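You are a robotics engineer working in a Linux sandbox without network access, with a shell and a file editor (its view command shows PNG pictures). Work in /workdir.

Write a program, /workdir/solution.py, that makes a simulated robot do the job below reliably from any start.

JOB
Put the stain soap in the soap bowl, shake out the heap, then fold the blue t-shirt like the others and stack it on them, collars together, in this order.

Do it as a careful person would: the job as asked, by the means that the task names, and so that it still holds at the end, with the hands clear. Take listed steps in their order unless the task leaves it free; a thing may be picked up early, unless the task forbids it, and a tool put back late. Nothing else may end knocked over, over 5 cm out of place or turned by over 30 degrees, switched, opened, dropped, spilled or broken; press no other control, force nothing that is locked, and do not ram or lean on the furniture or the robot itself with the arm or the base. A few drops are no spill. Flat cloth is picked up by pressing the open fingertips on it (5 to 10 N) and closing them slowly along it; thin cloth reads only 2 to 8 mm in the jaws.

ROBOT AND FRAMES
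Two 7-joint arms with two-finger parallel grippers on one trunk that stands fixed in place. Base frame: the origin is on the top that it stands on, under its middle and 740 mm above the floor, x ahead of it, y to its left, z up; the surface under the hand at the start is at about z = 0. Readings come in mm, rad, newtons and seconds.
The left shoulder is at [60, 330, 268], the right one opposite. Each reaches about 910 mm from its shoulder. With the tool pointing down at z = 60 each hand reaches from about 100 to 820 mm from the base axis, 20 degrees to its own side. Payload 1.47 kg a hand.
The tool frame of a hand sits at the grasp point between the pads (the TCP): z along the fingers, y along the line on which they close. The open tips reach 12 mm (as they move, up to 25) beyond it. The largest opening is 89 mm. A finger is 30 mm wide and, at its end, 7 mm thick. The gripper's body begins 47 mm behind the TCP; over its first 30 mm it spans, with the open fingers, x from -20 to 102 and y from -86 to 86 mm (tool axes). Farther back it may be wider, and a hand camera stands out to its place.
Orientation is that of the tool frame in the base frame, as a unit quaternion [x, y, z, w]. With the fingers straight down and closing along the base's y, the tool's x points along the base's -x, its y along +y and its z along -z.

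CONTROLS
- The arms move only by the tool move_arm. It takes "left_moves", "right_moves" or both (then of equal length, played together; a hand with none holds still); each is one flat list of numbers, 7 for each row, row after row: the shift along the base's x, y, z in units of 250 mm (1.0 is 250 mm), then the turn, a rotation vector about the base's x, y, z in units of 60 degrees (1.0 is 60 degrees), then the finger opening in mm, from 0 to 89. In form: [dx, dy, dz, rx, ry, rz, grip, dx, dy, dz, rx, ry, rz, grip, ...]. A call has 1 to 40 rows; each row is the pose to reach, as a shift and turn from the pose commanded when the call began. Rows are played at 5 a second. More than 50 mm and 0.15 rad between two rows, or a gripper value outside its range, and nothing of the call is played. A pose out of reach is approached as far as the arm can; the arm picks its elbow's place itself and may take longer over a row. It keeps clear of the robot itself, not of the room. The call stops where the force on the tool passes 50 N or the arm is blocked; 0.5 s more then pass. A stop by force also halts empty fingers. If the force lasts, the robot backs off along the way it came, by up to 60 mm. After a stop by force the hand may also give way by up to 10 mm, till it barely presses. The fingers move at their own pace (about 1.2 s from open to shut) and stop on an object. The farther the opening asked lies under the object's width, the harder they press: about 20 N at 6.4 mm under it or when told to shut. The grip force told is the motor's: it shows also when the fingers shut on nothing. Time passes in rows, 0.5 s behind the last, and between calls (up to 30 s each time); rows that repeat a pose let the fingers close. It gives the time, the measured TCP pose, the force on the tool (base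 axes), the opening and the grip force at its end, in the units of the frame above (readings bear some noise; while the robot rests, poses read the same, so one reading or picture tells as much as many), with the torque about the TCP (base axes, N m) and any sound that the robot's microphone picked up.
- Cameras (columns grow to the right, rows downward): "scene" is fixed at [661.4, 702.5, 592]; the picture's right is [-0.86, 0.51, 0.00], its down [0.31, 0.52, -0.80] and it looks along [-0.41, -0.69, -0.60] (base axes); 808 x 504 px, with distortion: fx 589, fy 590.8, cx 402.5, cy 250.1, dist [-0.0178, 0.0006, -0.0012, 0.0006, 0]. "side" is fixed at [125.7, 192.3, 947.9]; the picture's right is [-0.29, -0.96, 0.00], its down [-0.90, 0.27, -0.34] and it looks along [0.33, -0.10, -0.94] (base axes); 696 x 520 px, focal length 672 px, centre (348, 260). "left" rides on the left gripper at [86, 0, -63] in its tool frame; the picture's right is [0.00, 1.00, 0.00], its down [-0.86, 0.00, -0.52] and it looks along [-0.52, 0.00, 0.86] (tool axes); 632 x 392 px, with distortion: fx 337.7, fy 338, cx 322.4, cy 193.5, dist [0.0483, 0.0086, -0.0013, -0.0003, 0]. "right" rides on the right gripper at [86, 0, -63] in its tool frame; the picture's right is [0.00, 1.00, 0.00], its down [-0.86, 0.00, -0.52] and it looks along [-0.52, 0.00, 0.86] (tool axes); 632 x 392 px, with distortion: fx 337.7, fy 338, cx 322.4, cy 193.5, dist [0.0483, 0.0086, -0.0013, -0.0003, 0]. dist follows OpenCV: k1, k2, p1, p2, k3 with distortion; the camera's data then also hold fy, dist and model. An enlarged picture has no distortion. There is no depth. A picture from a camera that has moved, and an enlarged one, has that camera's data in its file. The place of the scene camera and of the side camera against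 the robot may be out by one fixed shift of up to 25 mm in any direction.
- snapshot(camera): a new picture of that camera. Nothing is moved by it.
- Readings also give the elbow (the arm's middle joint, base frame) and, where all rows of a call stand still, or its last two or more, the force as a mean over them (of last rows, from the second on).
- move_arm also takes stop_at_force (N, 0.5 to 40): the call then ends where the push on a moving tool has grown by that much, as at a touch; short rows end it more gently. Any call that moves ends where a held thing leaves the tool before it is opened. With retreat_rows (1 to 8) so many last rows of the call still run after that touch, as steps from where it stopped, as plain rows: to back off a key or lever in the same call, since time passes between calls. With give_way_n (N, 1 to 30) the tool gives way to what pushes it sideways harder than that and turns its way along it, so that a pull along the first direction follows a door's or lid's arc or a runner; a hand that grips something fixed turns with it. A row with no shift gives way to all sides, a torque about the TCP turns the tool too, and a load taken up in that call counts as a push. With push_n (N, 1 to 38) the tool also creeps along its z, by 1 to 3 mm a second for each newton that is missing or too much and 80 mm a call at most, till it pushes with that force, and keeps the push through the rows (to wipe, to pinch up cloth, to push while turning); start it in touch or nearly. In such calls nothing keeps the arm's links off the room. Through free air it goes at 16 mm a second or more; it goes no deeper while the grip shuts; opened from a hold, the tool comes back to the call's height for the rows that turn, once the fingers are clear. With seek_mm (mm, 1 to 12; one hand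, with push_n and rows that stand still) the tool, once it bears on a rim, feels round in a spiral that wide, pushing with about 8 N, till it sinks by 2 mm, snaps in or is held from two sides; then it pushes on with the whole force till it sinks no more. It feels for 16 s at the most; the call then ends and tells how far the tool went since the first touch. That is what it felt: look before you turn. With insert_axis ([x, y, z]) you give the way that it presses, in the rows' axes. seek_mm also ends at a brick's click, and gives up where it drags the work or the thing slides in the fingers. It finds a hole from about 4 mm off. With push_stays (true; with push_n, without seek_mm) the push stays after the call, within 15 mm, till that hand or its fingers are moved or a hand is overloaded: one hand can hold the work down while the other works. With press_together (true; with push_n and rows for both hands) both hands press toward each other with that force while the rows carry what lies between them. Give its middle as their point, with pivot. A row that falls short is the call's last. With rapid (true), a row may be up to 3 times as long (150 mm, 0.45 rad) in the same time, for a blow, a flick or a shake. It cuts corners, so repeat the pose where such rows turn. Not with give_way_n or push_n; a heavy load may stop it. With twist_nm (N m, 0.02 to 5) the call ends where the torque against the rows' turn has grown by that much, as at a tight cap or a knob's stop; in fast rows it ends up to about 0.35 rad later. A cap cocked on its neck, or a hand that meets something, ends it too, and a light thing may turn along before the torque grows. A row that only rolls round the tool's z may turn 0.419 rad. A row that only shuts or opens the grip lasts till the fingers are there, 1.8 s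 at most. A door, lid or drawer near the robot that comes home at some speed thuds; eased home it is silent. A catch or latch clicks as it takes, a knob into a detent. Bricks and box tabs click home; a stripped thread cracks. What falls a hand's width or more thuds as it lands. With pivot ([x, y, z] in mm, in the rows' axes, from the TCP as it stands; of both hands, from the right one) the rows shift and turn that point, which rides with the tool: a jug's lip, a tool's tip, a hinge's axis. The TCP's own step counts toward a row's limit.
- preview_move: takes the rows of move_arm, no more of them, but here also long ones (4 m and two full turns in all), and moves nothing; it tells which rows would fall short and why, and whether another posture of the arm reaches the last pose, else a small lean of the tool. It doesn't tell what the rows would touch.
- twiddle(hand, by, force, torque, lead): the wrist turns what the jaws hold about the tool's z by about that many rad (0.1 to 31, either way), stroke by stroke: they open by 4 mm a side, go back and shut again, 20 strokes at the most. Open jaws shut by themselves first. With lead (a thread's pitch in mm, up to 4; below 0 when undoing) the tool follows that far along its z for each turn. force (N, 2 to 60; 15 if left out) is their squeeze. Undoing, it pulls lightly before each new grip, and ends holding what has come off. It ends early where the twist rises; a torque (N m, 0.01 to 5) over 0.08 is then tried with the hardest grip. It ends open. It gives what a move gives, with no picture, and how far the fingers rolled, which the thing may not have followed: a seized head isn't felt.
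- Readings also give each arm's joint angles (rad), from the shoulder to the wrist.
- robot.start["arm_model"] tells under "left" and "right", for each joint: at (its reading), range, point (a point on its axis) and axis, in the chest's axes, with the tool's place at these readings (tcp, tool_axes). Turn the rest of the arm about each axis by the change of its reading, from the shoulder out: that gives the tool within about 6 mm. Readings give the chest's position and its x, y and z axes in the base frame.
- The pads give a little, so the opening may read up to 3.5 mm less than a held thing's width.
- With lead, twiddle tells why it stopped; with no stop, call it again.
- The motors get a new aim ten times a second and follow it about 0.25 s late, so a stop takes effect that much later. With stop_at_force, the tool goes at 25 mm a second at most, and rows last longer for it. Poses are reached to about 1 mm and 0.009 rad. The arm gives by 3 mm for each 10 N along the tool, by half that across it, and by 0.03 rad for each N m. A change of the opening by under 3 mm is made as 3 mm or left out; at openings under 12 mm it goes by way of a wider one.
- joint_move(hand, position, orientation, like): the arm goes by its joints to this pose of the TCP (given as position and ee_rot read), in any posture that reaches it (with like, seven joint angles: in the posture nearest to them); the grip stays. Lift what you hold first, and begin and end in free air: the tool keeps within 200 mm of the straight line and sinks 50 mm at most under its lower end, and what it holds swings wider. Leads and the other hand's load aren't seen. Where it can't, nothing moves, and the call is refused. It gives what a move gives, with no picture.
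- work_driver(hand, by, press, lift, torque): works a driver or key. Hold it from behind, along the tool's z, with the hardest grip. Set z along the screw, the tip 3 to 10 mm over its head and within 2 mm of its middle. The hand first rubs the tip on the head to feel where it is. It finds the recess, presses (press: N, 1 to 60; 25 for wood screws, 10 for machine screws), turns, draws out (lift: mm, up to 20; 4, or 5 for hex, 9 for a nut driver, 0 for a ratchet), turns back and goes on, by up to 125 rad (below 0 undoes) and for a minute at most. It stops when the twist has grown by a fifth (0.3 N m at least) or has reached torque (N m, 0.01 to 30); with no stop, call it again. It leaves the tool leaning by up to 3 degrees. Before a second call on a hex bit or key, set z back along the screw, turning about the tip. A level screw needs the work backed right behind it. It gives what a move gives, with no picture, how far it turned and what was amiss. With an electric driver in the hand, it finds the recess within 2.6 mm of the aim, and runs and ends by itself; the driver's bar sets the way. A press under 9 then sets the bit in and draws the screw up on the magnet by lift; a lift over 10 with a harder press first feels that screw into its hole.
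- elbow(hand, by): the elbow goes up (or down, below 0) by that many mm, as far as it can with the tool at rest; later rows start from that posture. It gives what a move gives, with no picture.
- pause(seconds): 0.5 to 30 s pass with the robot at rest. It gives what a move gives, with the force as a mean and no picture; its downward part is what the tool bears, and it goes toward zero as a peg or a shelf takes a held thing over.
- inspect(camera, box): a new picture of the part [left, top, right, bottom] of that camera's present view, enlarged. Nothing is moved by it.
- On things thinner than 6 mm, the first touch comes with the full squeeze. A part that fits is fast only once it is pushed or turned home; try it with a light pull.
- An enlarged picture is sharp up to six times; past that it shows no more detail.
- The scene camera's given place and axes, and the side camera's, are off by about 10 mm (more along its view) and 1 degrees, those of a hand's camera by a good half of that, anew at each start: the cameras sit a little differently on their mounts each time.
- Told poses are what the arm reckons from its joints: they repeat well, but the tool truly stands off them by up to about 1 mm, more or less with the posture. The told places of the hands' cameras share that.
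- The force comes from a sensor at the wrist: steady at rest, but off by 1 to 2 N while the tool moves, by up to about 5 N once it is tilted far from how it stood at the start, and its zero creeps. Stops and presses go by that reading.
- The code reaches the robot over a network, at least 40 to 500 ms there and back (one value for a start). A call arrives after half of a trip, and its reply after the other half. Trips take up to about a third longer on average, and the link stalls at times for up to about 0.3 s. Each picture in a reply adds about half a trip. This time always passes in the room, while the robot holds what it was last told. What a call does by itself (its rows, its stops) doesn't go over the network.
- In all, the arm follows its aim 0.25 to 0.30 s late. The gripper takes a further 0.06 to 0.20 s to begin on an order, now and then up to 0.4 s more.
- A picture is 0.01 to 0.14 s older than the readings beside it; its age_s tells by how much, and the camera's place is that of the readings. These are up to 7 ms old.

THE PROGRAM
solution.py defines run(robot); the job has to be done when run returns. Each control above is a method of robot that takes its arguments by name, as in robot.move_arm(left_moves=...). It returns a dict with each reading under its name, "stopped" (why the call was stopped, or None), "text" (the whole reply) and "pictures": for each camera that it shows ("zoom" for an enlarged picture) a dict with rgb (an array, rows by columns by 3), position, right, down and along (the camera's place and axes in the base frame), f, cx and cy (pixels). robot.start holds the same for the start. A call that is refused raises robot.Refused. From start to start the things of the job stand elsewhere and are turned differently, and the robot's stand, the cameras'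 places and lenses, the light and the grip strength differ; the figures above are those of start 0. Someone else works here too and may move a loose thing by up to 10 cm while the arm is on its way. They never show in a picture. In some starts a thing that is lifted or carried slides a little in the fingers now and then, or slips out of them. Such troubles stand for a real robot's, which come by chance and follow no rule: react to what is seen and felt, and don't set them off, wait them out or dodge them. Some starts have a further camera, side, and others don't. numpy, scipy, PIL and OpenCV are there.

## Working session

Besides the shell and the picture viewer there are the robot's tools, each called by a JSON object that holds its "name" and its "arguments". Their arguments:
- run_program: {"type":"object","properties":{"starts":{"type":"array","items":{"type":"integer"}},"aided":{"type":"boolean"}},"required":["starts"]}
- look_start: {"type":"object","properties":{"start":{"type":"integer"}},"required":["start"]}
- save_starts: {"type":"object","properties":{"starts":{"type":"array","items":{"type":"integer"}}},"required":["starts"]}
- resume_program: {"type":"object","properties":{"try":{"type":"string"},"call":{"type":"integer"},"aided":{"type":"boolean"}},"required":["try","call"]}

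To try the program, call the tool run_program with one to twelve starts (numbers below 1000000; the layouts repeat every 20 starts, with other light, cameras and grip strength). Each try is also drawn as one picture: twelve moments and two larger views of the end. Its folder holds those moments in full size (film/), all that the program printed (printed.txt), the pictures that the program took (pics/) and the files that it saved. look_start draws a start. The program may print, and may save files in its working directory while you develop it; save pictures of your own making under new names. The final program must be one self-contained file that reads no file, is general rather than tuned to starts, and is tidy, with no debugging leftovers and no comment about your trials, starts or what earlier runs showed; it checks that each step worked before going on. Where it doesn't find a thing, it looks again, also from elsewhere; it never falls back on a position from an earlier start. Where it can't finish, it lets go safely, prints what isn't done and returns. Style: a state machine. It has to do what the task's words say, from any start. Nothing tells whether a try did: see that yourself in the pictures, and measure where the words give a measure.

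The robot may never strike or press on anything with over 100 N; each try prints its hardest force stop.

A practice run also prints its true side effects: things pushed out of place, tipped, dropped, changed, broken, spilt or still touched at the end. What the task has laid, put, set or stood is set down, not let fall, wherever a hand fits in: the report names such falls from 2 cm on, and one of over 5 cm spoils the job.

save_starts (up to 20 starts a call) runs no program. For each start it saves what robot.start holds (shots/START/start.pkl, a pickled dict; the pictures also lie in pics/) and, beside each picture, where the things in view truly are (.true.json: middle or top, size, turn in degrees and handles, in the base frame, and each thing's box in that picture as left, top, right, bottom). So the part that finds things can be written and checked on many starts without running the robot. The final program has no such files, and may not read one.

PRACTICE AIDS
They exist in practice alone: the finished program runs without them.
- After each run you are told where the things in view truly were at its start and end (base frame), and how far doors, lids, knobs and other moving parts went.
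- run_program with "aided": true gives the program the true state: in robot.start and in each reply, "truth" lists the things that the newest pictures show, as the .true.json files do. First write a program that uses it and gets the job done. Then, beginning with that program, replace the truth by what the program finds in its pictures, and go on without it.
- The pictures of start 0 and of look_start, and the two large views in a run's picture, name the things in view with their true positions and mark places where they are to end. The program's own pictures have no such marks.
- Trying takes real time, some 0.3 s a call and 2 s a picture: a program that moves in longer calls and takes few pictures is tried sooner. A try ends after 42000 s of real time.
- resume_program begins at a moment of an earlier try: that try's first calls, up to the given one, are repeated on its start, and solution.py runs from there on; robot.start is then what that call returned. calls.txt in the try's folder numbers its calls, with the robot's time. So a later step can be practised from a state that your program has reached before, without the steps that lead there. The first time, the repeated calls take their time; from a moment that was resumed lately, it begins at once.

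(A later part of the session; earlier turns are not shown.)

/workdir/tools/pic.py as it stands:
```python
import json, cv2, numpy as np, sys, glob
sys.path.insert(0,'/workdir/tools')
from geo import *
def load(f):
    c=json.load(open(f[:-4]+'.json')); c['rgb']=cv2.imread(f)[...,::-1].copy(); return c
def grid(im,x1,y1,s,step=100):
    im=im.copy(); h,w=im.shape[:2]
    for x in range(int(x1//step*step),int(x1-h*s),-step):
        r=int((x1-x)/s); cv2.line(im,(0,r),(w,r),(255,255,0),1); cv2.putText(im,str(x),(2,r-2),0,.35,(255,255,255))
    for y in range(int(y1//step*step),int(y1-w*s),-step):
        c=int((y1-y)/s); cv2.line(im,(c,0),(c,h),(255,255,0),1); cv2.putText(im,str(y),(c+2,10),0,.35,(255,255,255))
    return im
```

```bash
cd /workdir && cat src/c_cloth.py src/d_hands.py
```

```text
class Cloth:
    """The blue shirt as one view shows it: its silhouette, outline and print."""

    def __init__(self, view, table, z=4.0):
        wide = Patch(view.position, (520, 640), 4.0)
        blobs = wide.blobs(wide.morph(view.colours(wide, z)['blue'], cv2.MORPH_OPEN, 4), 1500)
        points = [wide.xy[b] for b in blobs if table.outside(wide.xy[b].mean(0)) < 0]
        if not points:
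            raise Trouble('the blue shirt is not in view')
        low, high = np.concatenate(points).min(0), np.concatenate(points).max(0)
        self.patch = patch = Patch((low + high) / 2, (high - low) / 2 + 50, 1.0)
        colours = view.colours(patch, z)
        blue = np.any(patch.blobs(cv2.GaussianBlur(colours['blue'].astype(np.float32), (0, 0), 1.5) > .5, 800), 0)
        inside, near = patch.depth(patch.hull(blue)), patch.depth(blue)
        self.motif = np.zeros(patch.shape, bool)
        for mark in patch.blobs(colours['white'], 60):
            self.motif |= mark & (inside > -3) & ((inside[mark] > 2).mean() > .6 and near[mark].max() > -7)
        joined = patch.morph(blue | self.motif, cv2.MORPH_CLOSE, 4) & patch.morph(self.motif, cv2.MORPH_DILATE, 8)
        self.mask = ndimage.binary_fill_holes(patch.blobs(blue | joined, 0)[0])
        self.motif &= self.mask
        self.whole = not (patch.morph(~colours['seen'], cv2.MORPH_DILATE, 4) & self.mask).any()
        self.field = patch.depth(self.mask)
        self.outline, self.points = patch.outline(self.mask), patch.xy[self.mask]
        self.centre, self.area = self.points.mean(0), patch.area(self.mask)

    def depth(self, xy):
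        return self.patch.read(self.field, xy)

    def pinch(self, tip):
        """The point and closing heading that take a tip of the outline with the least cloth under the open fingers."""
        point = tip - 4 * unit(heading(tip - self.points[norm(self.points - tip) < 30].mean(0)))
        fingers = np.array([(side * 26, across) for side in (1, -1) for across in (-12, 0, 12)])
        under = lambda angle: (np.maximum(self.depth(point + fingers @ [unit(angle), unit(angle + 90)]) + 5, 0) ** 2).sum()
        return point, min(range(0, 180, 5), key=under)

    def tips(self):
        """Pairs of points that stick out of the shirt's bulk, as cuffs and corners do; the likeliest pair first."""
        patch, tips = self.patch, []
        beyond = -patch.depth(self.field > 24) - 24
        for tip in patch.blobs(self.mask & (beyond > 3), 8)[:7]:
            points = patch.xy[tip & (beyond > beyond[tip].max() - 2)]
            tips.append((points.mean(0), patch.area(tip)))
        worth = lambda a, b: min(norm(a[0] - b[0]), 450) ** 1.2 * np.sqrt(min(a[1], 150) * min(b[1], 150))
        return [(a[0], b[0]) for a, b in sorted(itertools.combinations(tips, 2), key=lambda pair: -worth(*pair))]

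    def beside(self, tip, other):
        """Points of the outline near a tip, by falling distance from the other tip."""
        found = [tip]
        for point in self.outline[np.argsort(-norm(self.outline - other))]:
            if norm(point - tip) < 150 and norm(point - other) > 160 and norm(np.array(found) - point).min() > 35:
                found.append(point)
        return found[1:]

    def farthest(self, direction, among):
        """The outline's farthest point in a direction, among some of its points."""
        points = self.outline[among] if np.any(among) else self.outline
        reach = points @ direction
        return points[reach > reach.max() - 2].mean(0)

    def body(self):
        """The hem with both side seams, as a Box centred on the hem and heading for the collar; or None."""
        hem = [(0, y) for y in np.linspace(-.8, .8, 11)]
        marks = np.array(hem + [(x, side) for side in (1, -1) for x in np.linspace(40, 180, 8)])

        def misfit(x):
            depth = self.depth(x[:2] + (marks * [1, x[3] / 2]) @ [unit(x[2]), unit(x[2] + 90)])
            return np.r_[np.where(marks[:, 0] > 110, np.minimum(depth, 6), depth), (x[3] - HEM) / 8]

        corners = cv2.approxPolyDP(cv2.convexHull(self.outline.astype(np.float32)), 4, True)[:, 0].astype(float)
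        guesses = []
        for a, b in itertools.permutations(corners, 2):
            angle = heading(a - b) - 90
            if 270 < norm(a - b) < 390 and (self.centre - a) @ unit(angle) > 80:
                guesses.append(np.r_[(a + b) / 2, angle, HEM])
        fits = [least_squares(misfit, x, loss='soft_l1', f_scale=4, x_scale=[4, 4, 1, 4], max_nfev=30).x
                for x in sorted(guesses, key=lambda x: abs(misfit(x)).mean())[:4]]
        for x in sorted(fits, key=lambda x: abs(misfit(x)).mean())[:1]:
            body = Box(x[:2], x[2], 0, x[3])
            body.misfit = abs(misfit(x)).mean()
            along, across = body.local(self.patch.xy[self.motif]).T
            body.face_up = (along < 270).sum() > 300
            if body.misfit < 4.5 and abs(x[3] - HEM) < 35 and ((along < 150) | (abs(across) > 100)).sum() < 400:
                return body
        return None

    def corner(self, frame, along, across, reach=70):
        """The outline's corner near the frame's point (along, across), with `along` 0 at the hem."""
        outward = np.array([-1 if along < 100 else 1, np.sign(across)]) @ frame.axes / np.sqrt(2)
        return self.farthest(outward, norm(self.outline - frame.point(along, across)) < reach)

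    def end(self, frame, across, way):
        """Where the cloth ends on a line along the frame, ahead (way 1) or behind (way -1)."""
        among = abs(frame.local(self.outline)[:, 1] - across) < 10
        return frame.point(frame.local(self.farthest(way * frame.axes[0], among))[0], across)

    def neck(self, frame):
        """The middle between the collar's two points."""
        local = frame.local(self.outline)
        return np.mean([self.farthest(frame.axes[0], abs(local[:, 1] - 60 * side) < 35) for side in (1, -1)], 0)

    def sleeve(self, frame, side):
        """The sleeve's tip, or the middle of its crease if it is tucked under."""
        along, across = frame.local(self.outline).T
        return self.farthest(np.array([.3, side]) @ frame.axes, (along > 290) & ((along < 395) | (abs(across) > TUCKED)))

    def edges(self, frame, stations):
        """How far the cloth reaches to the left and to the right of the frame's axis at each station."""
        local = frame.local(self.points)
        rows = [local[abs(local[:, 0] - x) < 6, 1] for x in stations]
        return {side: np.array([(side * row).max(initial=0) + 1 for row in rows]) for side in (1, -1)}


LEANS = ((0, 0), (20, 2), (35, 6), (-15, 3))        # leans of the tool about the closing line, with their costs
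FEASIBLE = 40.0                                     # a plan that costs more is not carried out


class Style:
    """How cloth is pinched and let go; lengths in mm."""

    def __init__(self, bite, thick=3.0, land=12.0, loss=0.0, loose=11.0, follow=45.0, rise=3.0, diagonal=False):
        self.bite, self.diagonal = bite, diagonal   # the jaws' opening; whether they close across a corner
        self.thick, self.land = thick, land         # the cloth's height at the pinch; the fingertips' at the end
        self.loss, self.loose = loss, loose         # the length that the pinch gathers up; how far the jaws open to let go
        self.follow, self.rise = follow, rise       # how far the loosened fingers go on, and up

    def pinch(self, edge, out, side=None):
        """The point and closing heading for an edge facing `out`, by a corner on its `side` if there is one."""
        inset = self.bite / 2 - 7
        if side is None:
            return edge - inset * out, heading(out)
        return edge - inset * out - 17 * side, heading(out + self.diagonal * side)


HEAP = Style(45, thick=15, land=14, follow=0)
SHOULDER = Style(45, thick=15, land=14, follow=20)
FETCH = Style(45, thick=45, land=25, follow=0)
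HEM_LAY = Style(45, land=12, follow=20)
FLAP_HEM = Style(45, land=12, loss=36)
FLAP_SLEEVE = Style(45, thick=5, land=20, loss=20)
HALF = Style(45, thick=10, land=24, loss=15, diagonal=True)
PACKET = Style(70, thick=18, land=PILE_HEIGHT + 27, loss=27, loose=26, follow=40, rise=30)


def touching(xy, z, turn, opening=0.0):
    """The pose in which the lowest corner of a fingertip is at height z."""
    x, y, _ = abs(turn.as_matrix()[2])
    return at(xy, z + 13 * x + (opening / 2 + 5) * y), turn


def backed(pose, by):
    """The pose drawn back along the fingers."""
    return pose[0] - by * pose[1].apply([0, 0, 1]), pose[1]


def leaving(xy, way, turn, style):
    """The last poses of a path: down, on along `way` while the cloth slides out, and up."""
    end = xy + style.follow * way
    return [touching(xy, style.land, turn, 16), touching(end, style.land + style.rise, turn, 16), (at(end, style.land + 110), turn)]


class Hands:
    """Plans and carries out the ways of handling the shirt."""

    def __init__(self, rig):
        self.rig = rig

    def clear_of(self, pinch):
        """The pinch, moved away from the bowl and the pile as far as the fingers need."""
        point, closing = pinch
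        for outside, _ in self.rig.obstacles:
            away = outside(point + np.eye(2)) - outside(point)
            point = point + np.clip(CLEAR - outside(point), 0, 60) * away
        return point, closing

    def take(self, plan):
        """Presses the open fingertips on the cloth and shuts them; gives the plan as it is then followed."""
        rig = self.rig
        plan = rig.begin(plan, max(o.style.bite for o in plan.options.values()))
        rig.move({h: [(o.path[1][0] + [0, 0, o.style.thick + 4], o.path[1][1])] for h, o in plan.options.items()})
        wait = 4 + int(max(o.style.thick for o in plan.options.values()) / 4)
        rig.play({h: [(rig.pose[h], rig.grip[h])] * wait + [(rig.pose[h], 0)] for h in plan.hands}, push_n=7)
        if any(rig.pose[h][0][2] - o.path[1][0][2] > max(o.style.thick, 17) for h, o in plan.options.items()):
            raise Trouble('the fingers did not get down')
        self.check_hold(plan)
        return plan

    def check_hold(self, plan):
        if min(self.rig.opening(hand) for hand in plan.hands) < .8:
            raise Trouble('no cloth in the jaws')

    def release(self, plan, ends):
        """Loosens the jaws at the first of three poses, lets the cloth slide out up to the second and rises."""
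        rows = {}
        for hand, (first, second, third) in ends.items():
            loose = max(self.rig.opening(hand), 5) + plan.options[hand].style.loose
            rows[hand] = ([(first, loose), (between(first, second, .5), loose), (second, loose), (second, loose + 14)]
                          + [(between(second, third, k / 3), loose + 14) for k in (1, 2, 3)])
        self.rig.play(rows)

    def carry_out(self, plan, pause=None):
        """Pinches, follows the paths, with a stop before the pose `pause` for the cloth to hang still, and lets go."""
        plan = self.take(plan)
        for first, last in ((2, pause), (pause, -2)) if pause else ((2, -2),):
            self.rig.move(plan.part(first, last), step=35)
            self.check_hold(plan)
        self.release(plan, plan.part(-3))

    def lay_path(self, hand, way, spot, span, style):
        """Picks up a point, hangs the shirt out and draws it down over the table toward the spot."""
        point, camera, lean, turn, pitch, last_lean, far, scale = way
        over = lambda along, z: at(spot.point(along * scale, SIDE[hand] * span / 2), z * scale)
        bearing = heading(over(350, 0)[:2] - self.rig.arms[hand].base)
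        toward = bearing - np.clip(wrap(bearing - spot.angle), -20, 20)
        first, high, last = tool(camera, lean), tool(camera + turn, pitch, toward), tool(camera + turn, last_lean)
        return [(at(point, 170), first), touching(point, 0, first), (at(point, 170), first), (over(250, 610), high),
                (over(far, 540), high), (over(far - 40, 420), high), (over(250, 170), tool(camera + turn, 20, toward)),
                (over(80, 50), last)] + leaving(over(10, 0)[:2], -spot.axes[0], last, style)

    def plan_lay(self, pinches, spot, style, span=None, scale=1.0):
        """The pinches are the left hand's and the right one's; `span` is their distance along the cloth, if it is known,
        and `scale` the share of the shirt's length that hangs from them."""
        turn = wrap(spot.angle + 90 - heading(pinches[0][0] - pinches[1][0]))

        def options(hand, pinch, far):
            (point, closing), found = self.clear_of(pinch), []
            for flip, (lean, cost), (last, more), pitch, extra in itertools.product(
                    (90, -90), LEANS, LEANS[::3], (40, 58), (0,) if span else (0, 45, -45)):
                way = point, closing + flip, lean, turn + extra, pitch, last, far, scale
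                cost += more + abs(extra) / 20 + (540 - far) / 20 * bool(span) + max(abs(turn) - 100, 0) / 2
                found.append(Option(self.lay_path(hand, way, spot, span or 450, style), cost, way=way, style=style, span=span))
            return found

        return cheapest(self.rig.choose({hand: options(hand, pinch, far) for hand, pinch in zip(HANDS, pinches)})
                        for far in ((540, 460) if span else (480,)) if abs(turn) <= 140)

    def lay(self, plan, spot):
        """Lifts the shirt by two points, pulls it taut, shakes it and lays it down."""
        rig, plan = self.rig, self.take(plan)
        part = lambda width, first, last=None: {h: self.lay_path(h, o.way, spot, width, o.style)[first:last]
                                                for h, o in plan.options.items()}
        apart, span = lambda: norm(rig.pose['left'][0] - rig.pose['right'][0]), plan.options['left'].span
        rig.move(part(span or min(apart() + 70, 400), 2, 4), step=80)
        self.check_hold(plan)
        if not span:
            rig.move(part(465, 3, 4), stop_at_force=2.5)
            span = apart() - 15
        swings = [at(along * spot.axes[0], z) for along, z in ((0, 0), (70, -40), (-50, -10), (70, -40), (-50, -10), (70, -40), (0, 0))]
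        rig.play({h: [((pose[0] + swing, pose[1]), 0) for swing in swings] for h, (pose,) in part(span, 3, 4).items()}, rapid=True)
        self.check_hold(plan)
        rig.move(part(span, 4, 9), step=70)
        self.release(plan, part(span, 8))

    def plan_fetch(self, point, z, spot):
        """One hand lifts the shirt by a point at height z and draws it down over the spot."""
        def options(hand, _):
            found, base = [], self.rig.arms[hand].base
            for turn, (lean, cost) in itertools.product((0, 45, -45, 90, -90), LEANS):
                first = tool(heading(point - base) + turn, lean, heading(point - base))
                high, last = (tool(heading(spot.point(300, 0) - base), k) for k in (35, 10))
                path = [(at(point, z + 170), first), touching(point, z, first), (at(point, z + 200), first),
                        (at(point, 520), tool(heading(point - base) + turn, 40, heading(point - base))), (at(spot.point(300, 0), 520), high)]
                found.append(Option(path + leaving(spot.point(140, 0), -spot.axes[0], last, FETCH), cost + abs(turn) / 45, style=FETCH))
            return found

        return self.rig.assign([point], options)

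    def plan_fold(self, jobs):
        """Each job (pinch, landing point, style) takes cloth over a fold line in an arc."""
        def options(hand, job):
            (start, closing), end, style = job
            radius, way, found = norm(end - start) / 2, (end - start) / norm(end - start), []
            turn = -2 * wrap(closing - heading(way), 180) * style.diagonal
            for flip, (lean, cost), (last_lean, more) in itertools.product((90, -90), LEANS, LEANS):
                first, last = tool(closing + flip, lean), tool(closing + flip + turn, last_lean)
                arc = [(at(start + (end - start) * s, 8 + radius * k + style.land * s), between((start, first), (end, last), s)[1])
                       for s, k in ((.12, .4), (.35, .7), (.6, .66), (.85, .3))]
                path = [(at(start, 130), first), touching(start, 0, first)] + arc + leaving(end, way, last, style)
                found.append(Option(path, cost + more, style=style))
            return found

        return self.rig.assign(jobs, options)

    def plan_carry(self, packet, edges, pile):
        """Hangs the packet from two points of its collar end and lays it on the pile, fold first.

        At the pinch, at the touch-down and at the end each tool has a tilt toward the fold, a roll and a twist.
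        Where the pile's far edge is out of reach, the packet hangs askew and touches down with one corner."""
        sides = dict(zip(HANDS, (1, -1) if abs(wrap(pile.angle)) < 60 else (-1, 1)))
        toward = sides[max(HANDS, key=lambda hand: norm(pile.centre - self.rig.arms[hand].base))]
        wanted, spread = np.array([12, 0, 0, 25, 0, 0, 22, 0, 0]), np.array([5, 9, 9, 22, 25, 14, 18, 22, 12])

        def option(hand, x, skew):
            def turn(frame, tilt, roll, twist):
                return tool(frame.angle + 90 * sides[hand] + twist, np.hypot(tilt, roll), frame.angle + heading((tilt, roll)))

            def hung(share, rise):
                ahead = unit(pile.angle + toward * skew * share)
                hanging = share * max((pile.point(packet.length / 2, k * packet.width / 2) - end) @ ahead for k in (1, -1))
                return at(end + hanging * ahead, PILE_HEIGHT + hanging + rise), turn(pile, *(share * x[3:6] + (1 - share) * x[6:]))

            start = PACKET.pinch(edges[sides[hand]], -packet.axes[0])[0]
            along, across = packet.local(start) + [PACKET.loss, 0]
            end, length, first = pile.point(along, across), packet.length / 2 - along, turn(packet, *x[:3])
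            lifted, over = (at(start + length * packet.axes[0], length + 40), turn(packet, 20, *x[1:3])), hung(1, 45)
            middle = between(lifted, over, .5)
            path = [(at(start, 140), first), touching(start, 0, first), (at(start + 15 * packet.axes[0], 45), first), lifted,
                    (middle[0] + [0, 0, 30], middle[1]), over, hung(1, 0), hung(.5, 12)]
            off = (x - wanted - [0, 0, 0, 0, 0, x[2], 0, 0, x[2]]) / spread
            return Option(path + leaving(end, -pile.axes[0], turn(pile, *x[6:]), PACKET), off @ off + skew / 4, x=x, style=PACKET, skew=skew)

        def guesses(hand):
            leans = []
            for along in (packet.length / 2, 60 - packet.length / 2):
                out = pile.point(along, 74 * sides[hand]) - self.rig.arms[hand].base
                leans.append(np.clip((norm(out) - 665) / 3.2, 15, 70) * unit(heading(out) - pile.angle))
            return [np.r_[8, 0, twist, *(leans[0] + [more, 0]), twist, *(leans[1] + [more, 0]), twist]
                    for twist in (0, 20, -20) for more in (0, 15)]

        plans = []
        for skew in (0, 12, 24):
            if cheapest(plans).cost > 20 + skew / 2:
                plan = self.rig.choose({h: [option(h, x, skew) for x in guesses(h)] for h in HANDS})
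                plans.append(self.rig.refine(plan, lambda hand, x: option(hand, x, skew), spread))
        return cheapest(plans)
```

```bash
cd /workdir && cat src/b_sight.py
```

```text
class Patch:
    """A top-down raster of a level plane; rows run along `angle`, columns to its left."""

    def __init__(self, centre, half, step, angle=0.0):
        self.step, self.axes = step, np.array([unit(angle), unit(angle + 90)])
        half = np.broadcast_to(half, 2)
        self.shape = tuple(int(2 * h / step) + 1 for h in half)
        self.corner = np.array(centre[:2], float) - half @ self.axes
        self.xy = self.world(np.moveaxis(np.indices(self.shape), 0, -1))

    def world(self, cells):
        return self.corner + self.step * np.asarray(cells, float) @ self.axes

    def read(self, image, xy):
        """The image's values at base-frame points."""
        cells = np.moveaxis((xy - self.corner) @ self.axes.T / self.step, -1, 0)
        return ndimage.map_coordinates(image.astype(np.float32), cells, order=1, mode='nearest')

    def disc(self, radius):
        size = 2 * int(round(radius / self.step)) + 1
        return cv2.getStructuringElement(cv2.MORPH_ELLIPSE, (size, size))

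    def morph(self, mask, operation, radius):
        return cv2.morphologyEx(mask.astype(np.uint8), operation, self.disc(radius)) > 0

    def depth(self, mask):
        """Distance from the mask's border in mm: positive inside, negative outside."""
        inner, outer = (cv2.distanceTransform(m.astype(np.uint8), cv2.DIST_L2, 0) for m in (mask, ~mask))
        return np.where(mask, inner - .5, .5 - outer) * self.step

    def blobs(self, mask, least):
        """The connected parts of the mask with at least that area, largest first."""
        count, labels, stats, _ = cv2.connectedComponentsWithStats(mask.astype(np.uint8))
        areas = stats[:, cv2.CC_STAT_AREA] * self.step ** 2
        return [labels == k for k in sorted(range(1, count), key=lambda k: -areas[k]) if areas[k] >= least]

    def area(self, mask):
        return mask.sum() * self.step ** 2

    def outline(self, mask):
        contours = cv2.findContours(mask.astype(np.uint8), cv2.RETR_EXTERNAL, cv2.CHAIN_APPROX_NONE)[0]
        return self.world(max(contours, key=len)[:, 0, ::-1])

    def hull(self, mask):
        filled = np.zeros(self.shape, np.uint8)
        return cv2.fillConvexPoly(filled, cv2.convexHull(cv2.findNonZero(mask.astype(np.uint8))), 1) > 0


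class Box:
    """A rectangle on the table: its length lies along the heading `angle`."""

    def __init__(self, centre, angle, length, width):
        self.centre, self.angle, self.length, self.width = np.array(centre, float), angle, length, width
        self.axes = np.array([unit(angle), unit(angle + 90)])

    @classmethod
    def around(cls, points):
        centre, (a, b), angle = cv2.minAreaRect(points.astype(np.float32))
        return cls(centre, angle, a, b) if a > b else cls(centre, angle + 90, b, a)

    def point(self, along, across):
        return self.centre + np.array([along, across]) @ self.axes

    def local(self, xy):
        return (xy - self.centre) @ self.axes.T

    def outside(self, xy):
        """Distance of points from the rectangle, negative inside."""
        over = abs(self.local(xy)) - [self.length / 2, self.width / 2]
        return norm(np.maximum(over, 0)) + np.minimum(over.max(-1), 0)


class View:
    """A picture of a hand camera. Its colours are read as log ratios against the table's green."""

    def __init__(self, hand, picture, opening):
        self.hand, self.rgb = hand, np.ascontiguousarray(picture['rgb'])
        self.lens = np.array([[picture['f'], 0, picture['cx']], [0, picture.get('fy', picture['f']), picture['cy']], [0, 0, 1]])
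        self.dist = np.array(picture.get('dist', [0] * 5), float)
        self.told = np.array([picture[k] for k in ('right', 'down', 'along')]).T, np.array(picture['position'])
        self.frame, self.position = self.told
        red, green, blue = np.moveaxis(np.log(cv2.GaussianBlur(self.rgb.astype(np.float32), (0, 0), .7) + 6), -1, 0)
        self.tones = np.dstack([green, red - green, blue - green])
        self.clear = np.ones(self.rgb.shape[:2], np.uint8)
        for side in (1, -1):
            finger = np.array([(x, side * y, z) for z, thick, wide in ((33 - opening / 7, 12, 10), (-35, 25, 22))
                               for x in (-wide, wide) for y in (opening / 2 - 4, opening / 2 + thick)]) - [86, 0, -63]
            pixels = self.pixels(finger @ np.array([[0, 1, 0], [-.86, 0, -.52], [-.52, 0, .86]]).T)
            cv2.fillConvexPoly(self.clear, cv2.convexHull(pixels.astype(np.int32)), 0)

    def pixels(self, local):
        depth = np.maximum(local[..., 2], 1e-3)
        x, y = np.clip(local[..., 0] / depth, -3, 3), np.clip(local[..., 1] / depth, -3, 3)
        k1, k2, p1, p2, k3 = self.dist
        r2 = np.minimum(x * x + y * y, 1.5)
        gain = 1 + k1 * r2 + k2 * r2 ** 2 + k3 * r2 ** 3
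        bent = np.stack([x * gain + 2 * p1 * x * y + p2 * (r2 + 2 * x * x), y * gain + p1 * (r2 + 2 * y * y) + 2 * p2 * x * y], -1)
        return (bent * np.diag(self.lens)[:2] + self.lens[:2, 2]).astype(np.float32)

    def rays(self, pixels):
        flat = cv2.undistortPoints(np.array(pixels, float).reshape(-1, 1, 2), self.lens, self.dist)[:, 0]
        rays = np.c_[flat, np.ones(len(flat))]
        return rays / norm(rays)[:, None]

    def mount(self, error):
        """Corrects the told camera pose by a turn and a shift in the camera's own axes."""
        frame, position = self.told
        self.frame, self.position = frame @ Rot.from_rotvec(error[:3]).as_matrix(), position + frame @ error[3:]

    def onto(self, patch, z, image):
        pixels = self.pixels((np.dstack([patch.xy, np.full(patch.shape, z)]) - self.position) @ self.frame)
        return cv2.remap(image, pixels, None, cv2.INTER_LINEAR)

    def table_tones(self):
        patch = Patch((380, 0), (260, 380), 8)
        tones = self.onto(patch, 0, self.tones)[self.onto(patch, 0, self.clear) > 0]
        return tones[(tones[:, 1] < .12) & (tones[:, 1] > -.24) & (tones[:, 2] < -.04) & (tones[:, 2] > -.42)]

    def balance(self, green):
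        """Takes the camera's cast and this picture's exposure out of the tones."""
        tones = self.table_tones()
        level = tones[norm(tones[:, 1:] - green[1:]) < .06, 0]
        self.tones = self.tones - np.float32([np.median(level) if len(level) > 40 else green[0], *green[1:]])

    def colours(self, patch, z):
        """Masks of the colours of the job's things on the plane at height z."""
        seen = self.onto(patch, z, self.clear) > 0
        light, red, blue = np.moveaxis(self.onto(patch, z, self.tones), -1, 0)
        masks = dict(green=(np.hypot(red + .02, blue - .02) < .11) & (abs(light) < .6),
                     blue=(blue - .6 * red > .25) & (red < .04) & (blue > .12),
                     red=(red > .45) & (blue > -.14),
                     yellow=(light > .15) & (blue - .5 * red < -.17) & (red < .33),
                     white=(light > .27) & (blue > .02) & (red > -.08) & (red < .3), seen=seen)
        return {name: mask & seen for name, mask in masks.items()}


def mount_errors(views):
    """How each hand camera sits on its mount, from features that several pictures share."""
    sift, features, matches = cv2.SIFT_create(1500, contrastThreshold=.004), [], []
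    for view in views:
        keys, looks = sift.detectAndCompute(cv2.cvtColor(view.rgb, cv2.COLOR_RGB2GRAY), view.clear)
        pixels = np.array([k.pt for k in keys])
        plain = cv2.erode((norm(view.tones[..., 1:]) < .13).astype(np.uint8), np.ones((9, 9)))
        features.append((view.rays(pixels), np.sqrt(looks / looks.sum(1, keepdims=True)), plain[tuple(pixels.T[::-1].astype(int))] > 0))
    for i, j in itertools.combinations(range(len(views)), 2):
        alike = features[i][1] @ features[j][1].T
        best, (second, first) = alike.argmax(1), np.sort(alike, 1)[:, -2:].T
        for a in np.flatnonzero((1 - first < .7 * (1 - second)) & (alike.argmax(0)[best] == np.arange(len(best)))):
            matches.append([i, j, *features[i][0][a], *features[j][0][best[a]], features[i][2][a] & features[j][2][best[a]]])
    matches = np.array(matches).reshape(-1, 9)
    frames, positions = (np.array([view.told[k] for view in views]) for k in (0, 1))
    which, spread = [HANDS.index(view.hand) for view in views], np.repeat([.01, 5.0], 3)

    def meet(x):
        errors = (x.reshape(2, 6) * spread)[which]
        frame, position = frames @ Rot.from_rotvec(errors[:, :3]).as_matrix(), positions + (frames @ errors[:, 3:, None])[..., 0]
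        i, j = matches[:, :2].T.astype(int)
        a, b = (frame[i] @ matches[:, 2:5, None])[..., 0], (frame[j] @ matches[:, 5:8, None])[..., 0]
        across, base = np.cross(a, b), position[j] - position[i]
        sine = np.maximum(norm(across), 1e-6)
        reach = (np.cross(base, b) * across).sum(1) / sine ** 2
        return (base * across).sum(1) / sine, position[i, 2] + reach * a[:, 2], sine

    def misfit(x):
        miss, height, sine = meet(x)
        return np.r_[miss, (height * sine)[matches[:, 8] > 0], 1.5 * x]

    x = np.zeros(12)
    miss, height, sine = meet(x)
    matches = matches[(abs(miss) < 30) & (height > -60) & (height < 160) & (sine > .12)]
    for scale in (4, 1.5):
        x = least_squares(misfit, x, loss='cauchy', f_scale=scale).x
    return dict(zip(HANDS, x.reshape(2, 6) * spread))


def find_table(views):
    patch = Patch((500, 0), (900, 1300), 8)
    green = sum(patch.morph(view.colours(patch, 0)['green'], cv2.MORPH_OPEN, 16) for view in views) > 0
    table = Box.around(patch.outline(patch.blobs(green, 0)[0]))
    return Box(table.centre, table.angle, table.length + 20, table.width + 20)


def sightings(views, patch, z, colour, least, table):
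    """Blobs of a colour on the table that a view shows whole, each with how steeply it is seen."""
    for view in views:
        colours = view.colours(patch, z)
        hidden = patch.morph(~colours['seen'], cv2.MORPH_DILATE, 6)
        for blob in patch.blobs(patch.morph(colours[colour], cv2.MORPH_OPEN, 4), least):
            centre = patch.xy[blob].mean(0)
            if table.outside(centre) < -20 and not (blob & hidden).any():
                yield blob, colours, norm(centre - view.position[:2]) / view.position[2] + view.position[2] / 2000


def find_bowl(views, patch, table):
    """The centre of the round white rim, or None."""
    found = []
    for blob, _, slant in sightings(views, patch, BOWL_HEIGHT, 'white', 4000, table):
        centre, radius = cv2.minEnclosingCircle(patch.outline(blob).astype(np.float32))
        if abs(radius - BOWL_RADIUS) < 7 and patch.area(patch.hull(blob)) > .88 * np.pi * radius ** 2:
            found.append((slant, centre))
    return np.array(min(found)[1]) if found else None


def find_soap(views, patch, table):
    found = []
    for blob, _, slant in sightings(views, patch, SOAP[2] / 2, 'yellow', 900, table):
        box = Box.around(patch.outline(blob))
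        if .6 * SOAP[0] < box.length < 1.5 * SOAP[0] and .8 * SOAP[2] < box.width < 1.6 * SOAP[1]:
            found.append((slant, box))
    return min(found, key=lambda f: f[0])[1] if found else None


def square_up(patch, mask, angle):
    """The rectangle along the middle parts of a roughly rectangular mask's four sides."""
    outline, centre = patch.outline(mask), patch.xy[mask].mean(0)
    for _ in range(3):
        axes = np.array([unit(angle), unit(angle + 90)])
        local, half = (outline - centre) @ axes.T, 2 * abs((patch.xy[mask] - centre) @ axes.T).mean(0)
        sides, tilts = {}, []
        for k, sign in itertools.product((0, 1), (1, -1)):
            side = local[(sign * local[:, k] > 0) & (abs(local[:, 1 - k]) < .75 * half[1 - k])]
            if len(side) < 10:
                raise Trouble('the cloth has no four sides')
            sides[k, sign] = np.median(side[:, k]) + sign * patch.step / 2
            tilts.append((2 * k - 1) * np.degrees(np.arctan(np.polyfit(side[:, 1 - k], side[:, k], 1)[0])))
        centre = centre + np.array([sides[k, 1] + sides[k, -1] for k in (0, 1)]) / 2 @ axes
        angle += np.mean(tilts)
    return Box(centre, angle, *(sides[k, 1] - sides[k, -1] for k in (0, 1)))


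def find_pile(views, patch, table):
    """The top shirt of the pile, its length heading from the collar to the end that shows the print."""
    found = []
    for blob, colours, slant in sightings(views, patch, PILE_HEIGHT - 6, 'red', 20000, table):
        shirt = patch.hull(blob)
        box, motif = Box.around(patch.outline(shirt)), colours['white'] & shirt
        if 150 < box.width and box.length < 300 and patch.area(motif) > 1000:
            toward = heading(patch.xy[motif].mean(0) - box.centre)
            found.append((slant, square_up(patch, shirt, toward + wrap(box.angle - toward, 90))))
    return min(found, key=lambda f: f[0])[1] if found else None


class Eyes:
    """Takes pictures with the hand cameras, once these are calibrated on a round of views."""
    ROUND = (((380, 330, 560), 0, 31), ((400, 20, 560), -70, 31), ((480, 330, 420), 55, 31), ((480, 200, 480), 0, 58))

    def __init__(self, rig):
        self.rig, self.green, self.errors, self.table = rig, None, None, None

    def shoot(self, hand):
        view = View(hand, self.rig.robot.snapshot(camera=hand)['pictures'][hand], self.rig.opening(hand))
        if self.errors:
            view.balance(self.green[hand])
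            view.mount(self.errors[hand])
        return view

    def look_round(self, offset=0.0):
        """Views of the whole table from both hands; the first round also calibrates the cameras."""
        views = [] if self.errors else [self.shoot(hand) for hand in HANDS]
        self.rig.rest()
        for hand in HANDS:
            if self.rig.grip[hand] < 85:
                self.rig.set_grip([hand], 89)
            for (x, y, z), camera, lean in self.ROUND:
                self.rig.travel({hand: ((at((x - offset, y * SIDE[hand]), z), tool(camera * SIDE[hand], lean)), None)})
                views.append(self.shoot(hand))
            self.rig.rest([hand])
        if not self.errors:
            self.green = {h: np.median(np.concatenate([v.table_tones() for v in views if v.hand == h]), 0) for h in HANDS}
            for view in views:
                view.balance(self.green[view.hand])
            self.errors = mount_errors(views)
            for view in views:
                view.mount(self.errors[view.hand])
            self.table = find_table(views)
        return views

    def above(self, xy, height=690.0, angle=0.0):
        """A view from as straight above the point as a hand gets, the picture's top toward `angle` if it can."""
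        def options(hand, _):
            out, found = xy - self.rig.arms[hand].base, []
            for back, lower, turn in itertools.product((0, 100, 200, 300), (0, 70), (0, 30, -30, 60, -60, 90, -90)):
                if back and turn:
                    continue
                pose = tool(heading(out) if back else angle + turn, 31 + np.degrees(np.arctan2(back, height - lower)))
                camera = at(xy - back * out / norm(out), height - lower)
                found.append(Option([(camera - pose.apply([86, 0, -63 - TIP]), pose)],
                                    back / 15 + lower / 20 + abs(turn) / 20 + norm(out) / 150))
            return found

        plan = self.rig.assign([xy], options)
        self.rig.approach(plan, 89)
        return self.shoot(plan.hands[0])
```

```bash
cd /workdir && cat dev/necks.py && cat dev/lib.py && cat dev/carries.py && ls runs | sed 's/_.*//' | uniq -c
```

```text
exec(open('/workdir/dev/lib.py').read())
D=[]
for T in batch(*map(int,sys.argv[1:])):
    M=[e for e in T.E if e['kind']=='measure']
    for i in range(len(M)-2):
        if [m['state'] for m in M[i:i+3]]!=['check_sides','check_packet','check_stack']: continue
        N=[[l for l in T.looks if l['n']<=m['n']][-1] for m in M[i:i+3]]; t=[T.truth(l['n']) for l in N]
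        if not all(t): continue
        S,P,K=[B_(m['shape']) for m in M[i:i+3]]; pile=B_(M[i+2]['pile']); nk=[np.array(x['neck'][:2]) for x in t]
        c=Cloth(T.view(N[0]['n']),T.table,6); own=[np.array(x['own_corners'])[:2,:2].mean(0) for x in t]
        h=[k for k in T.takes if k['state']=='fold_half' and k['n']>=N[0]['n']][0]; pin=np.mean([S.local(p[1][0][:2])[1] for p in h['paths'].values()])
        red=[T.truth(k,'red') for k in T.pics if T.truth(k,'red')][-1]; RP=Box(red['centre'][:2],pile.angle,0,0)
        cs=[np.array(x['corners'])[:,:2].mean(0) for x in t]
        d=[S.local(nk[0])[1],S.local(c.neck(S))[1],pin,S.local(nk[1])[1],P.local(nk[1])[1],K.local(nk[2])[1],RP.local(nk[2])[1],S.local(cs[0])[1],P.local(cs[1])[1],K.local(cs[2])[1],*RP.local(pile.centre),*RP.local(K.centre)]; D.append(d)
        print('%4s'%T.name,'strip true %4d seen %4d pinch mid %4d | after half: in strip %4d in packet %4d | stack: own %4d red %4d | corner mids %4d %4d %4d | pile seen %3d %3d | stack at %3d %3d'%tuple(d))
print(np.round(np.mean(D,0),1),np.round(np.std(D,0),1))
import sys,time,json,glob,os,re,pickle; sys.path.insert(0,'/workdir/tools')
from pic import load
for _f in ('a_motion','b_sight','c_cloth','d_hands','e_job'):
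    if os.path.exists(f'/workdir/src/{_f}.py'): exec(compile(open(f'/workdir/src/{_f}.py').read(),_f+'.py','exec'))
def r0(v,k=0): return np.round(np.array(v,float),k).tolist() if k else np.round(np.array(v,float)).astype(int).tolist()
def handpics(d): return [f for f in sorted(glob.glob(d+'/pics/*.png')) if 'left' in f or 'right' in f]
def mk(f,op=89): return View('left' if 'left' in f else 'right',load(f),op)
class Run:
    def __init__(s,d,sl=slice(2,10)):
        s.d=d; s.V=[mk(f) for f in handpics(d)[sl]]
        s.green={h:np.median(np.concatenate([v.table_tones() for v in s.V if v.hand==h]),0) for h in HANDS}
        for v in s.V: v.balance(s.green[v.hand])
        c=d+'/mount.pkl'
        if not os.path.exists(c): pickle.dump(mount_errors(s.V),open(c,'wb'))
        s.err=pickle.load(open(c,'rb'))
        for v in s.V: v.mount(s.err[v.hand])
        s.table=find_table(s.V)
    def view(s,f,op=89):
        if isinstance(f,int): f=glob.glob(s.d+'/pics/%03d_*.png'%f)[0]
        v=mk(f,op); v.balance(s.green[v.hand]); v.mount(s.err[v.hand]); return v
def show(patch,img): return np.ascontiguousarray(img[::-1,::-1])
def px(patch,xy):
    c=(np.array(xy)-patch.corner)@patch.axes.T/patch.step; return np.stack([patch.shape[1]-1-c[...,1],patch.shape[0]-1-c[...,0]],-1).round().astype(np.int32)
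def sheet(I,cols,out):
    H=max(i.shape[0] for i in I); W=max(i.shape[1] for i in I); I=[np.pad(i,((0,H-i.shape[0]),(0,W-i.shape[1]),(0,0))) for i in I]
    I=I+[I[0]*0]*(-len(I)%cols); cv2.imwrite(out,np.vstack([np.hstack(I[i:i+cols]) for i in range(0,len(I),cols)])[...,::-1])
def label(im,t,y=16): cv2.putText(im,t,(4,y),0,.5,(0,0,0),3); cv2.putText(im,t,(4,y),0,.5,(255,255,255),1); return im
def drawbox(im,patch,b,col=(255,255,0)): cv2.polylines(im,[px(patch,[b.point(a*b.length/2,c*b.width/2) for a,c in((1,1),(1,-1),(-1,-1),(-1,1))])],True,col,1)
def looks(d):
    fs=sorted(glob.glob(d+'/pics/*.png')); out=[]
    for i,f in enumerate(fs):
        if 'scene' in f and i>4 and 'scene' not in fs[i-1] and fs[i-1][-8:]==fs[i-2][-8:] and json.load(open(fs[i-2][:-3]+'json'))['position'][2]>550: out.append(fs[i-2])
    return out
def pic(v,c,half,s,z=4,ang=0,outline=True):
    q=Patch((c.points.min(0)+c.points.max(0))/2,half,s,ang); im=show(q,v.onto(q,z,v.rgb))
    if outline: cv2.polylines(im,[px(q,c.outline)],True,(255,255,0),1)
    return q,im
class Try:
    """A run with the events.pkl layer"""
    def __init__(s,d):
        if not os.path.isdir(d): d=sorted(glob.glob('/workdir/runs/*_start%s'%d))[-1]
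        s.d=d; s.name=d.split('start')[-1]; s.E=pickle.load(open(d+'/events.pkl','rb')); c=[e for e in s.E if e['kind']=='calib'][-1]
        s.green,s.err,s.table,s.bowl,s.pile=c['green'],c['errors'],B_(c['table']),c['bowl'],B_(c['pile'])
        s.pics={e['n']:e for e in s.E if e['kind']=='pic'}; s.looks=[e for e in s.E if e['kind']=='look']; s.takes=[e for e in s.E if e['kind']=='take']
    def rgb(s,n): return cv2.imread(s.d+'/v%03d.png'%n)[...,::-1].copy()
    def view(s,n):
        e=s.pics[n]; v=View(e['camera'],dict(e['data'],rgb=s.rgb(n)),e['opening']); v.balance(s.green[v.hand]); v.mount(s.err[v.hand]); return v
    def tagged(s,t): return [n for n,e in s.pics.items() if e['tag']==t]
    def truth(s,n,name='blue'): return next((t for t in s.pics[n]['truth'] or [] if name in t['name']),None)
def B_(b): return b and Box(b[:2],*b[2:])
def batch(*k): return [Try(d) for a in k for d in sorted(glob.glob('/workdir/runs/%03d_start*'%a),key=lambda d:int(d.split('start')[-1])) if os.path.exists(d+'/events.pkl')]
class R0:
    class Refused(Exception): pass
    def __init__(s,i): s.start=pickle.load(open(f'/workdir/shots/{i}/start.pkl','rb'))
def job_of(T):
    J=Job(R0(int(T.name)%20)); J.bowl,J.pile,J.eyes.table=T.bowl,T.pile,T.table; return J
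def explain(J,plan):
    paths={h:o.path for h,o in plan.options.items()}; n=len(next(iter(paths.values()))); B={}
    for h,p in paths.items():
        arm=J.rig.arms[h]; q0,st,b=arm.follow([p],[4]*(n-1)); B[h]=b[0]; print(h,'strain',r0(st,1),'own',r0(plan.options[h].cost,1),getattr(plan.options[h],'way',''))
        q=q0
        for k in range(n):
            for sh in ((1,) if k==0 else (.25,.5,.75,1)):
                P=p[0] if k==0 else between(p[k-1],p[k],sh); q,e=arm.inverse(q,tcp_of(P)[None],P[1].as_matrix()[None],6)
            print('   ',k,r0(p[k][0]),r0(q[0],2),r0(e,3),r0(arm.follow([p[:k+1]],[4]*k)[1],1))
    if len(B)==2:
        a,b=B['left'],B['right']; d=norm(a[:,:,None,:3]-b[:,None,:,:3])-a[:,:,None,3]-b[:,None,:,3]
        print('gap',[(r0(x.min()),*map(int,np.unravel_index(x.argmin(),x.shape))) for x in d[::4]])
import glob,re,sys,numpy as np
rows=[]
for b in sys.argv[1:]:
  for f in glob.glob('/workdir/runs/%03d_start*/log.txt'%int(b)):
    n=int(f.split('start')[-1].split('/')[0]); L=open(f).read().split('\n'); st=''; pk=None; op=''
    for l in L:
        if l.startswith('STATE'): st=l.split()[1]
        if l.startswith('MEASURE check_packet'): pk=eval(re.search(r'\[.*?\]',l).group())
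        if l.startswith('take cost') and st=='stack': cost=float(l.split()[2]); P=eval(l[l.index('{'):]); ops=[]
        if st=='stack' and 'move_arm' in l and '| q' in l:
            m=re.findall(r' [LR] \[.*?\] ([\d.]+) ',l)
            if len(m)==2 and float(m[0])<15: ops.append(m)
        if l.startswith('MEASURE check_stack') and pk:
            a=[eval(x) for x in re.findall(r'\[.*?\]',l)]; out=int(re.search(r'out (\S+)',l).group(1))
            rows.append((n%20,n,'%3d cost %3.0f skew %2d L %-42s R %-42s grip %s/%s->%s/%s | rel %4d %4d ang %5.1f  %3.0fx%3.0f (pk %3.0fx%3.0f) out %2d'%(n,cost,P['left'][-1],P['left'][-2],P['right'][-2],*ops[0],*ops[-1],*a[2],a[0][2]-a[1][2],a[0][3],a[0][4],pk[3],pk[4],out))); pk=None
for r in sorted(rows): print('%2d'%r[0],r[2])
      1 002
      1 003
      6 004
     12 005
     12 006
      1 007
     12 008
     10 009
     10 010
     12 011
      1 012
      1 013
      1 014
     12 015
      4 016
     12 017
     12 018
```

```bash
cd /workdir && ls runs | tail -50 | tr '\n' ' '; cat src/v015.py src/v016.py; cat dev/taper.py; cat dev/outs.py; cat dev/ends.py
```

```text
011_start67 011_start69 011_start72 011_start73 011_start75 011_start76 011_start78 012_start63 013_start63 014_start63 015_start80 015_start81 015_start82 015_start83 015_start85 015_start87 015_start88 015_start90 015_start92 015_start95 015_start96 015_start98 016_start12 016_start2 016_start82 016_start92 017_start102 017_start104 017_start106 017_start109 017_start111 017_start112 017_start113 017_start114 017_start117 017_start122 017_start132 017_start299 018_start300 018_start301 018_start302 018_start303 018_start305 018_start307 018_start308 018_start310 018_start312 018_start315 018_start316 018_start318 def vary(J, R):
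    global CAP
    CAP = 6500
    hook(J.hands, 'release', lambda ends: R.extra('held', 'scene', *ends) if LOG and R.state in ('stack', 'fetch') else None)
    def last(r):
        if r is None: R.tag = 'end'; J.eyes.above(J.pile.centre, 330); R.tag = ''
    hook(J, 'check_stack', after=last)
def vary(J, R):
    global CAP
    CAP = 5200
    if START % 2 and START % 20 != 13: PACKET.loose = 40
    hook(J.hands, 'release', lambda plan, ends: R.extra('held', 'scene', *ends) if LOG and R.state in ('stack', 'fetch') else None)
    def last(r):
        R.tag = 'end'; J.eyes.above(J.pile.centre, 330); R.tag = ''
    hook(J, 'check_stack', after=last)
    if START in (122, 132): HEM_LAY.follow = 40
exec(open('/workdir/dev/lib.py').read())
print(R0(0).start['arm_model']['left']['range'])
I=[]; D=[]
for T in batch(*map(int,sys.argv[1:])):
    for k,h in enumerate(T.takes):
        if h['state']!='fold_half' or T.takes[k-2]['state']!='fold_side': continue
        e=[l for l in T.looks if l['n']<=h['n']][-1]; fr=B_(e['frame']); v=T.view(e['n']); c=Cloth(v,T.table,6); E=c.edges(fr,[25,120,240,340,390,420]); row=[]
        for t,side in zip(T.takes[k-2:k],(1,-1)):
            P=sorted([(fr.local(p[1][0][:2]),fr.local(p[-3][0][:2])) for p in t['paths'].values()],key=lambda x:x[0][0])[-1]
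            row.append('pinch %s line %d edges %s'%(r0(P[0]),side*(P[0][1]+P[1][1])/2-10,r0(E[side]))); D.append((side,P[0][0],abs(P[0][1]),side*(P[0][1]+P[1][1])/2-10,*E[side]))
        print('%4s'%T.name,'neck',r0(fr.local(c.neck(fr))),' | '.join('%-62s'%r for r in row))
        q=Patch(fr.point(400,0),(105,125),1.,fr.angle); im=show(q,v.onto(q,6,v.rgb))
        for p in h['paths'].values():
            d=Rot.from_quat(p[1][1]).apply([0,1,0])[:2]*22; cv2.line(im,*[tuple(px(q,p[1][0][:2]+s*d).tolist()) for s in(1,-1)],(255,255,255),1)
        nx=[l for l in T.looks if l['n']>h['n'] and l['state']=='check_packet']
        if not nx: continue
        v=T.view(nx[0]['n']); q=Patch(fr.point(120,0),(140,125),1.,fr.angle); im2=show(q,v.onto(q,14,v.rgb))
        for p in h['paths'].values(): cv2.circle(im2,tuple(px(q,p[-3][0][:2]).tolist()),2,(255,255,0),-1)
        if k+1<len(T.takes) and T.takes[k+1]['state']=='stack':
            for p in T.takes[k+1]['paths'].values():
                d=Rot.from_quat(p[1][1]).apply([0,1,0])[:2]*35; cv2.line(im2,*[tuple(px(q,p[1][0][:2]+s*d).tolist()) for s in(1,-1)],(255,255,255),1)
        I.append(label(np.vstack([im,im2]),T.name))
np.save('/tmp/taper.npy',D); sheet(I[-21:],7,'/workdir/view/a.png')
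exec(open('/workdir/dev/lib.py').read())
I=[]
for T in batch(*map(int,sys.argv[1:])):
    for m in [e for e in T.E if e['kind']=='measure' and e['state'] in('check_packet','check_stack')]:
        e=[l for l in T.looks if l['n']<=m['n']][-1]; v=T.view(e['n']); c=Cloth(v,T.table,e['z']); b=B_(m['shape']); L=b.local(c.outline)
        o=[-L[:,0].min()-b.length/2,L[:,0].max()-b.length/2,L[:,1].max()-b.width/2,-L[:,1].min()-b.width/2]
        print(T.name,m['state'][6:],r0([b.length,b.width]),'collar/fold/left/right',r0(o),'at',r0(L[L[:,0].argmin(),1]))
        if m['state']=='check_stack':
            q=Patch(b.centre,(150,140),1.,b.angle); im=show(q,v.onto(q,e['z'],v.rgb)); drawbox(im,q,b); I.append(label(im,'%s %s'%(T.name,r0(o))))
sheet(I,6,'/workdir/view/a.png')
exec(open('/workdir/dev/lib.py').read())
I=[]
for T in batch(*map(int,sys.argv[1:])):
    n=T.tagged('end')[-1]; v=T.view(n); m=[e for e in T.E if e['kind']=='measure'][-1]; b=B_(m['pile'])
    q=Patch(b.centre,(155,150),.75,b.angle); im=show(q,v.onto(q,55,v.rgb)); drawbox(im,q,Box(b.centre,b.angle,244,215),(255,80,80)); I.append(label(im,T.name))
sheet(I,4,'/workdir/view/a.png')
```

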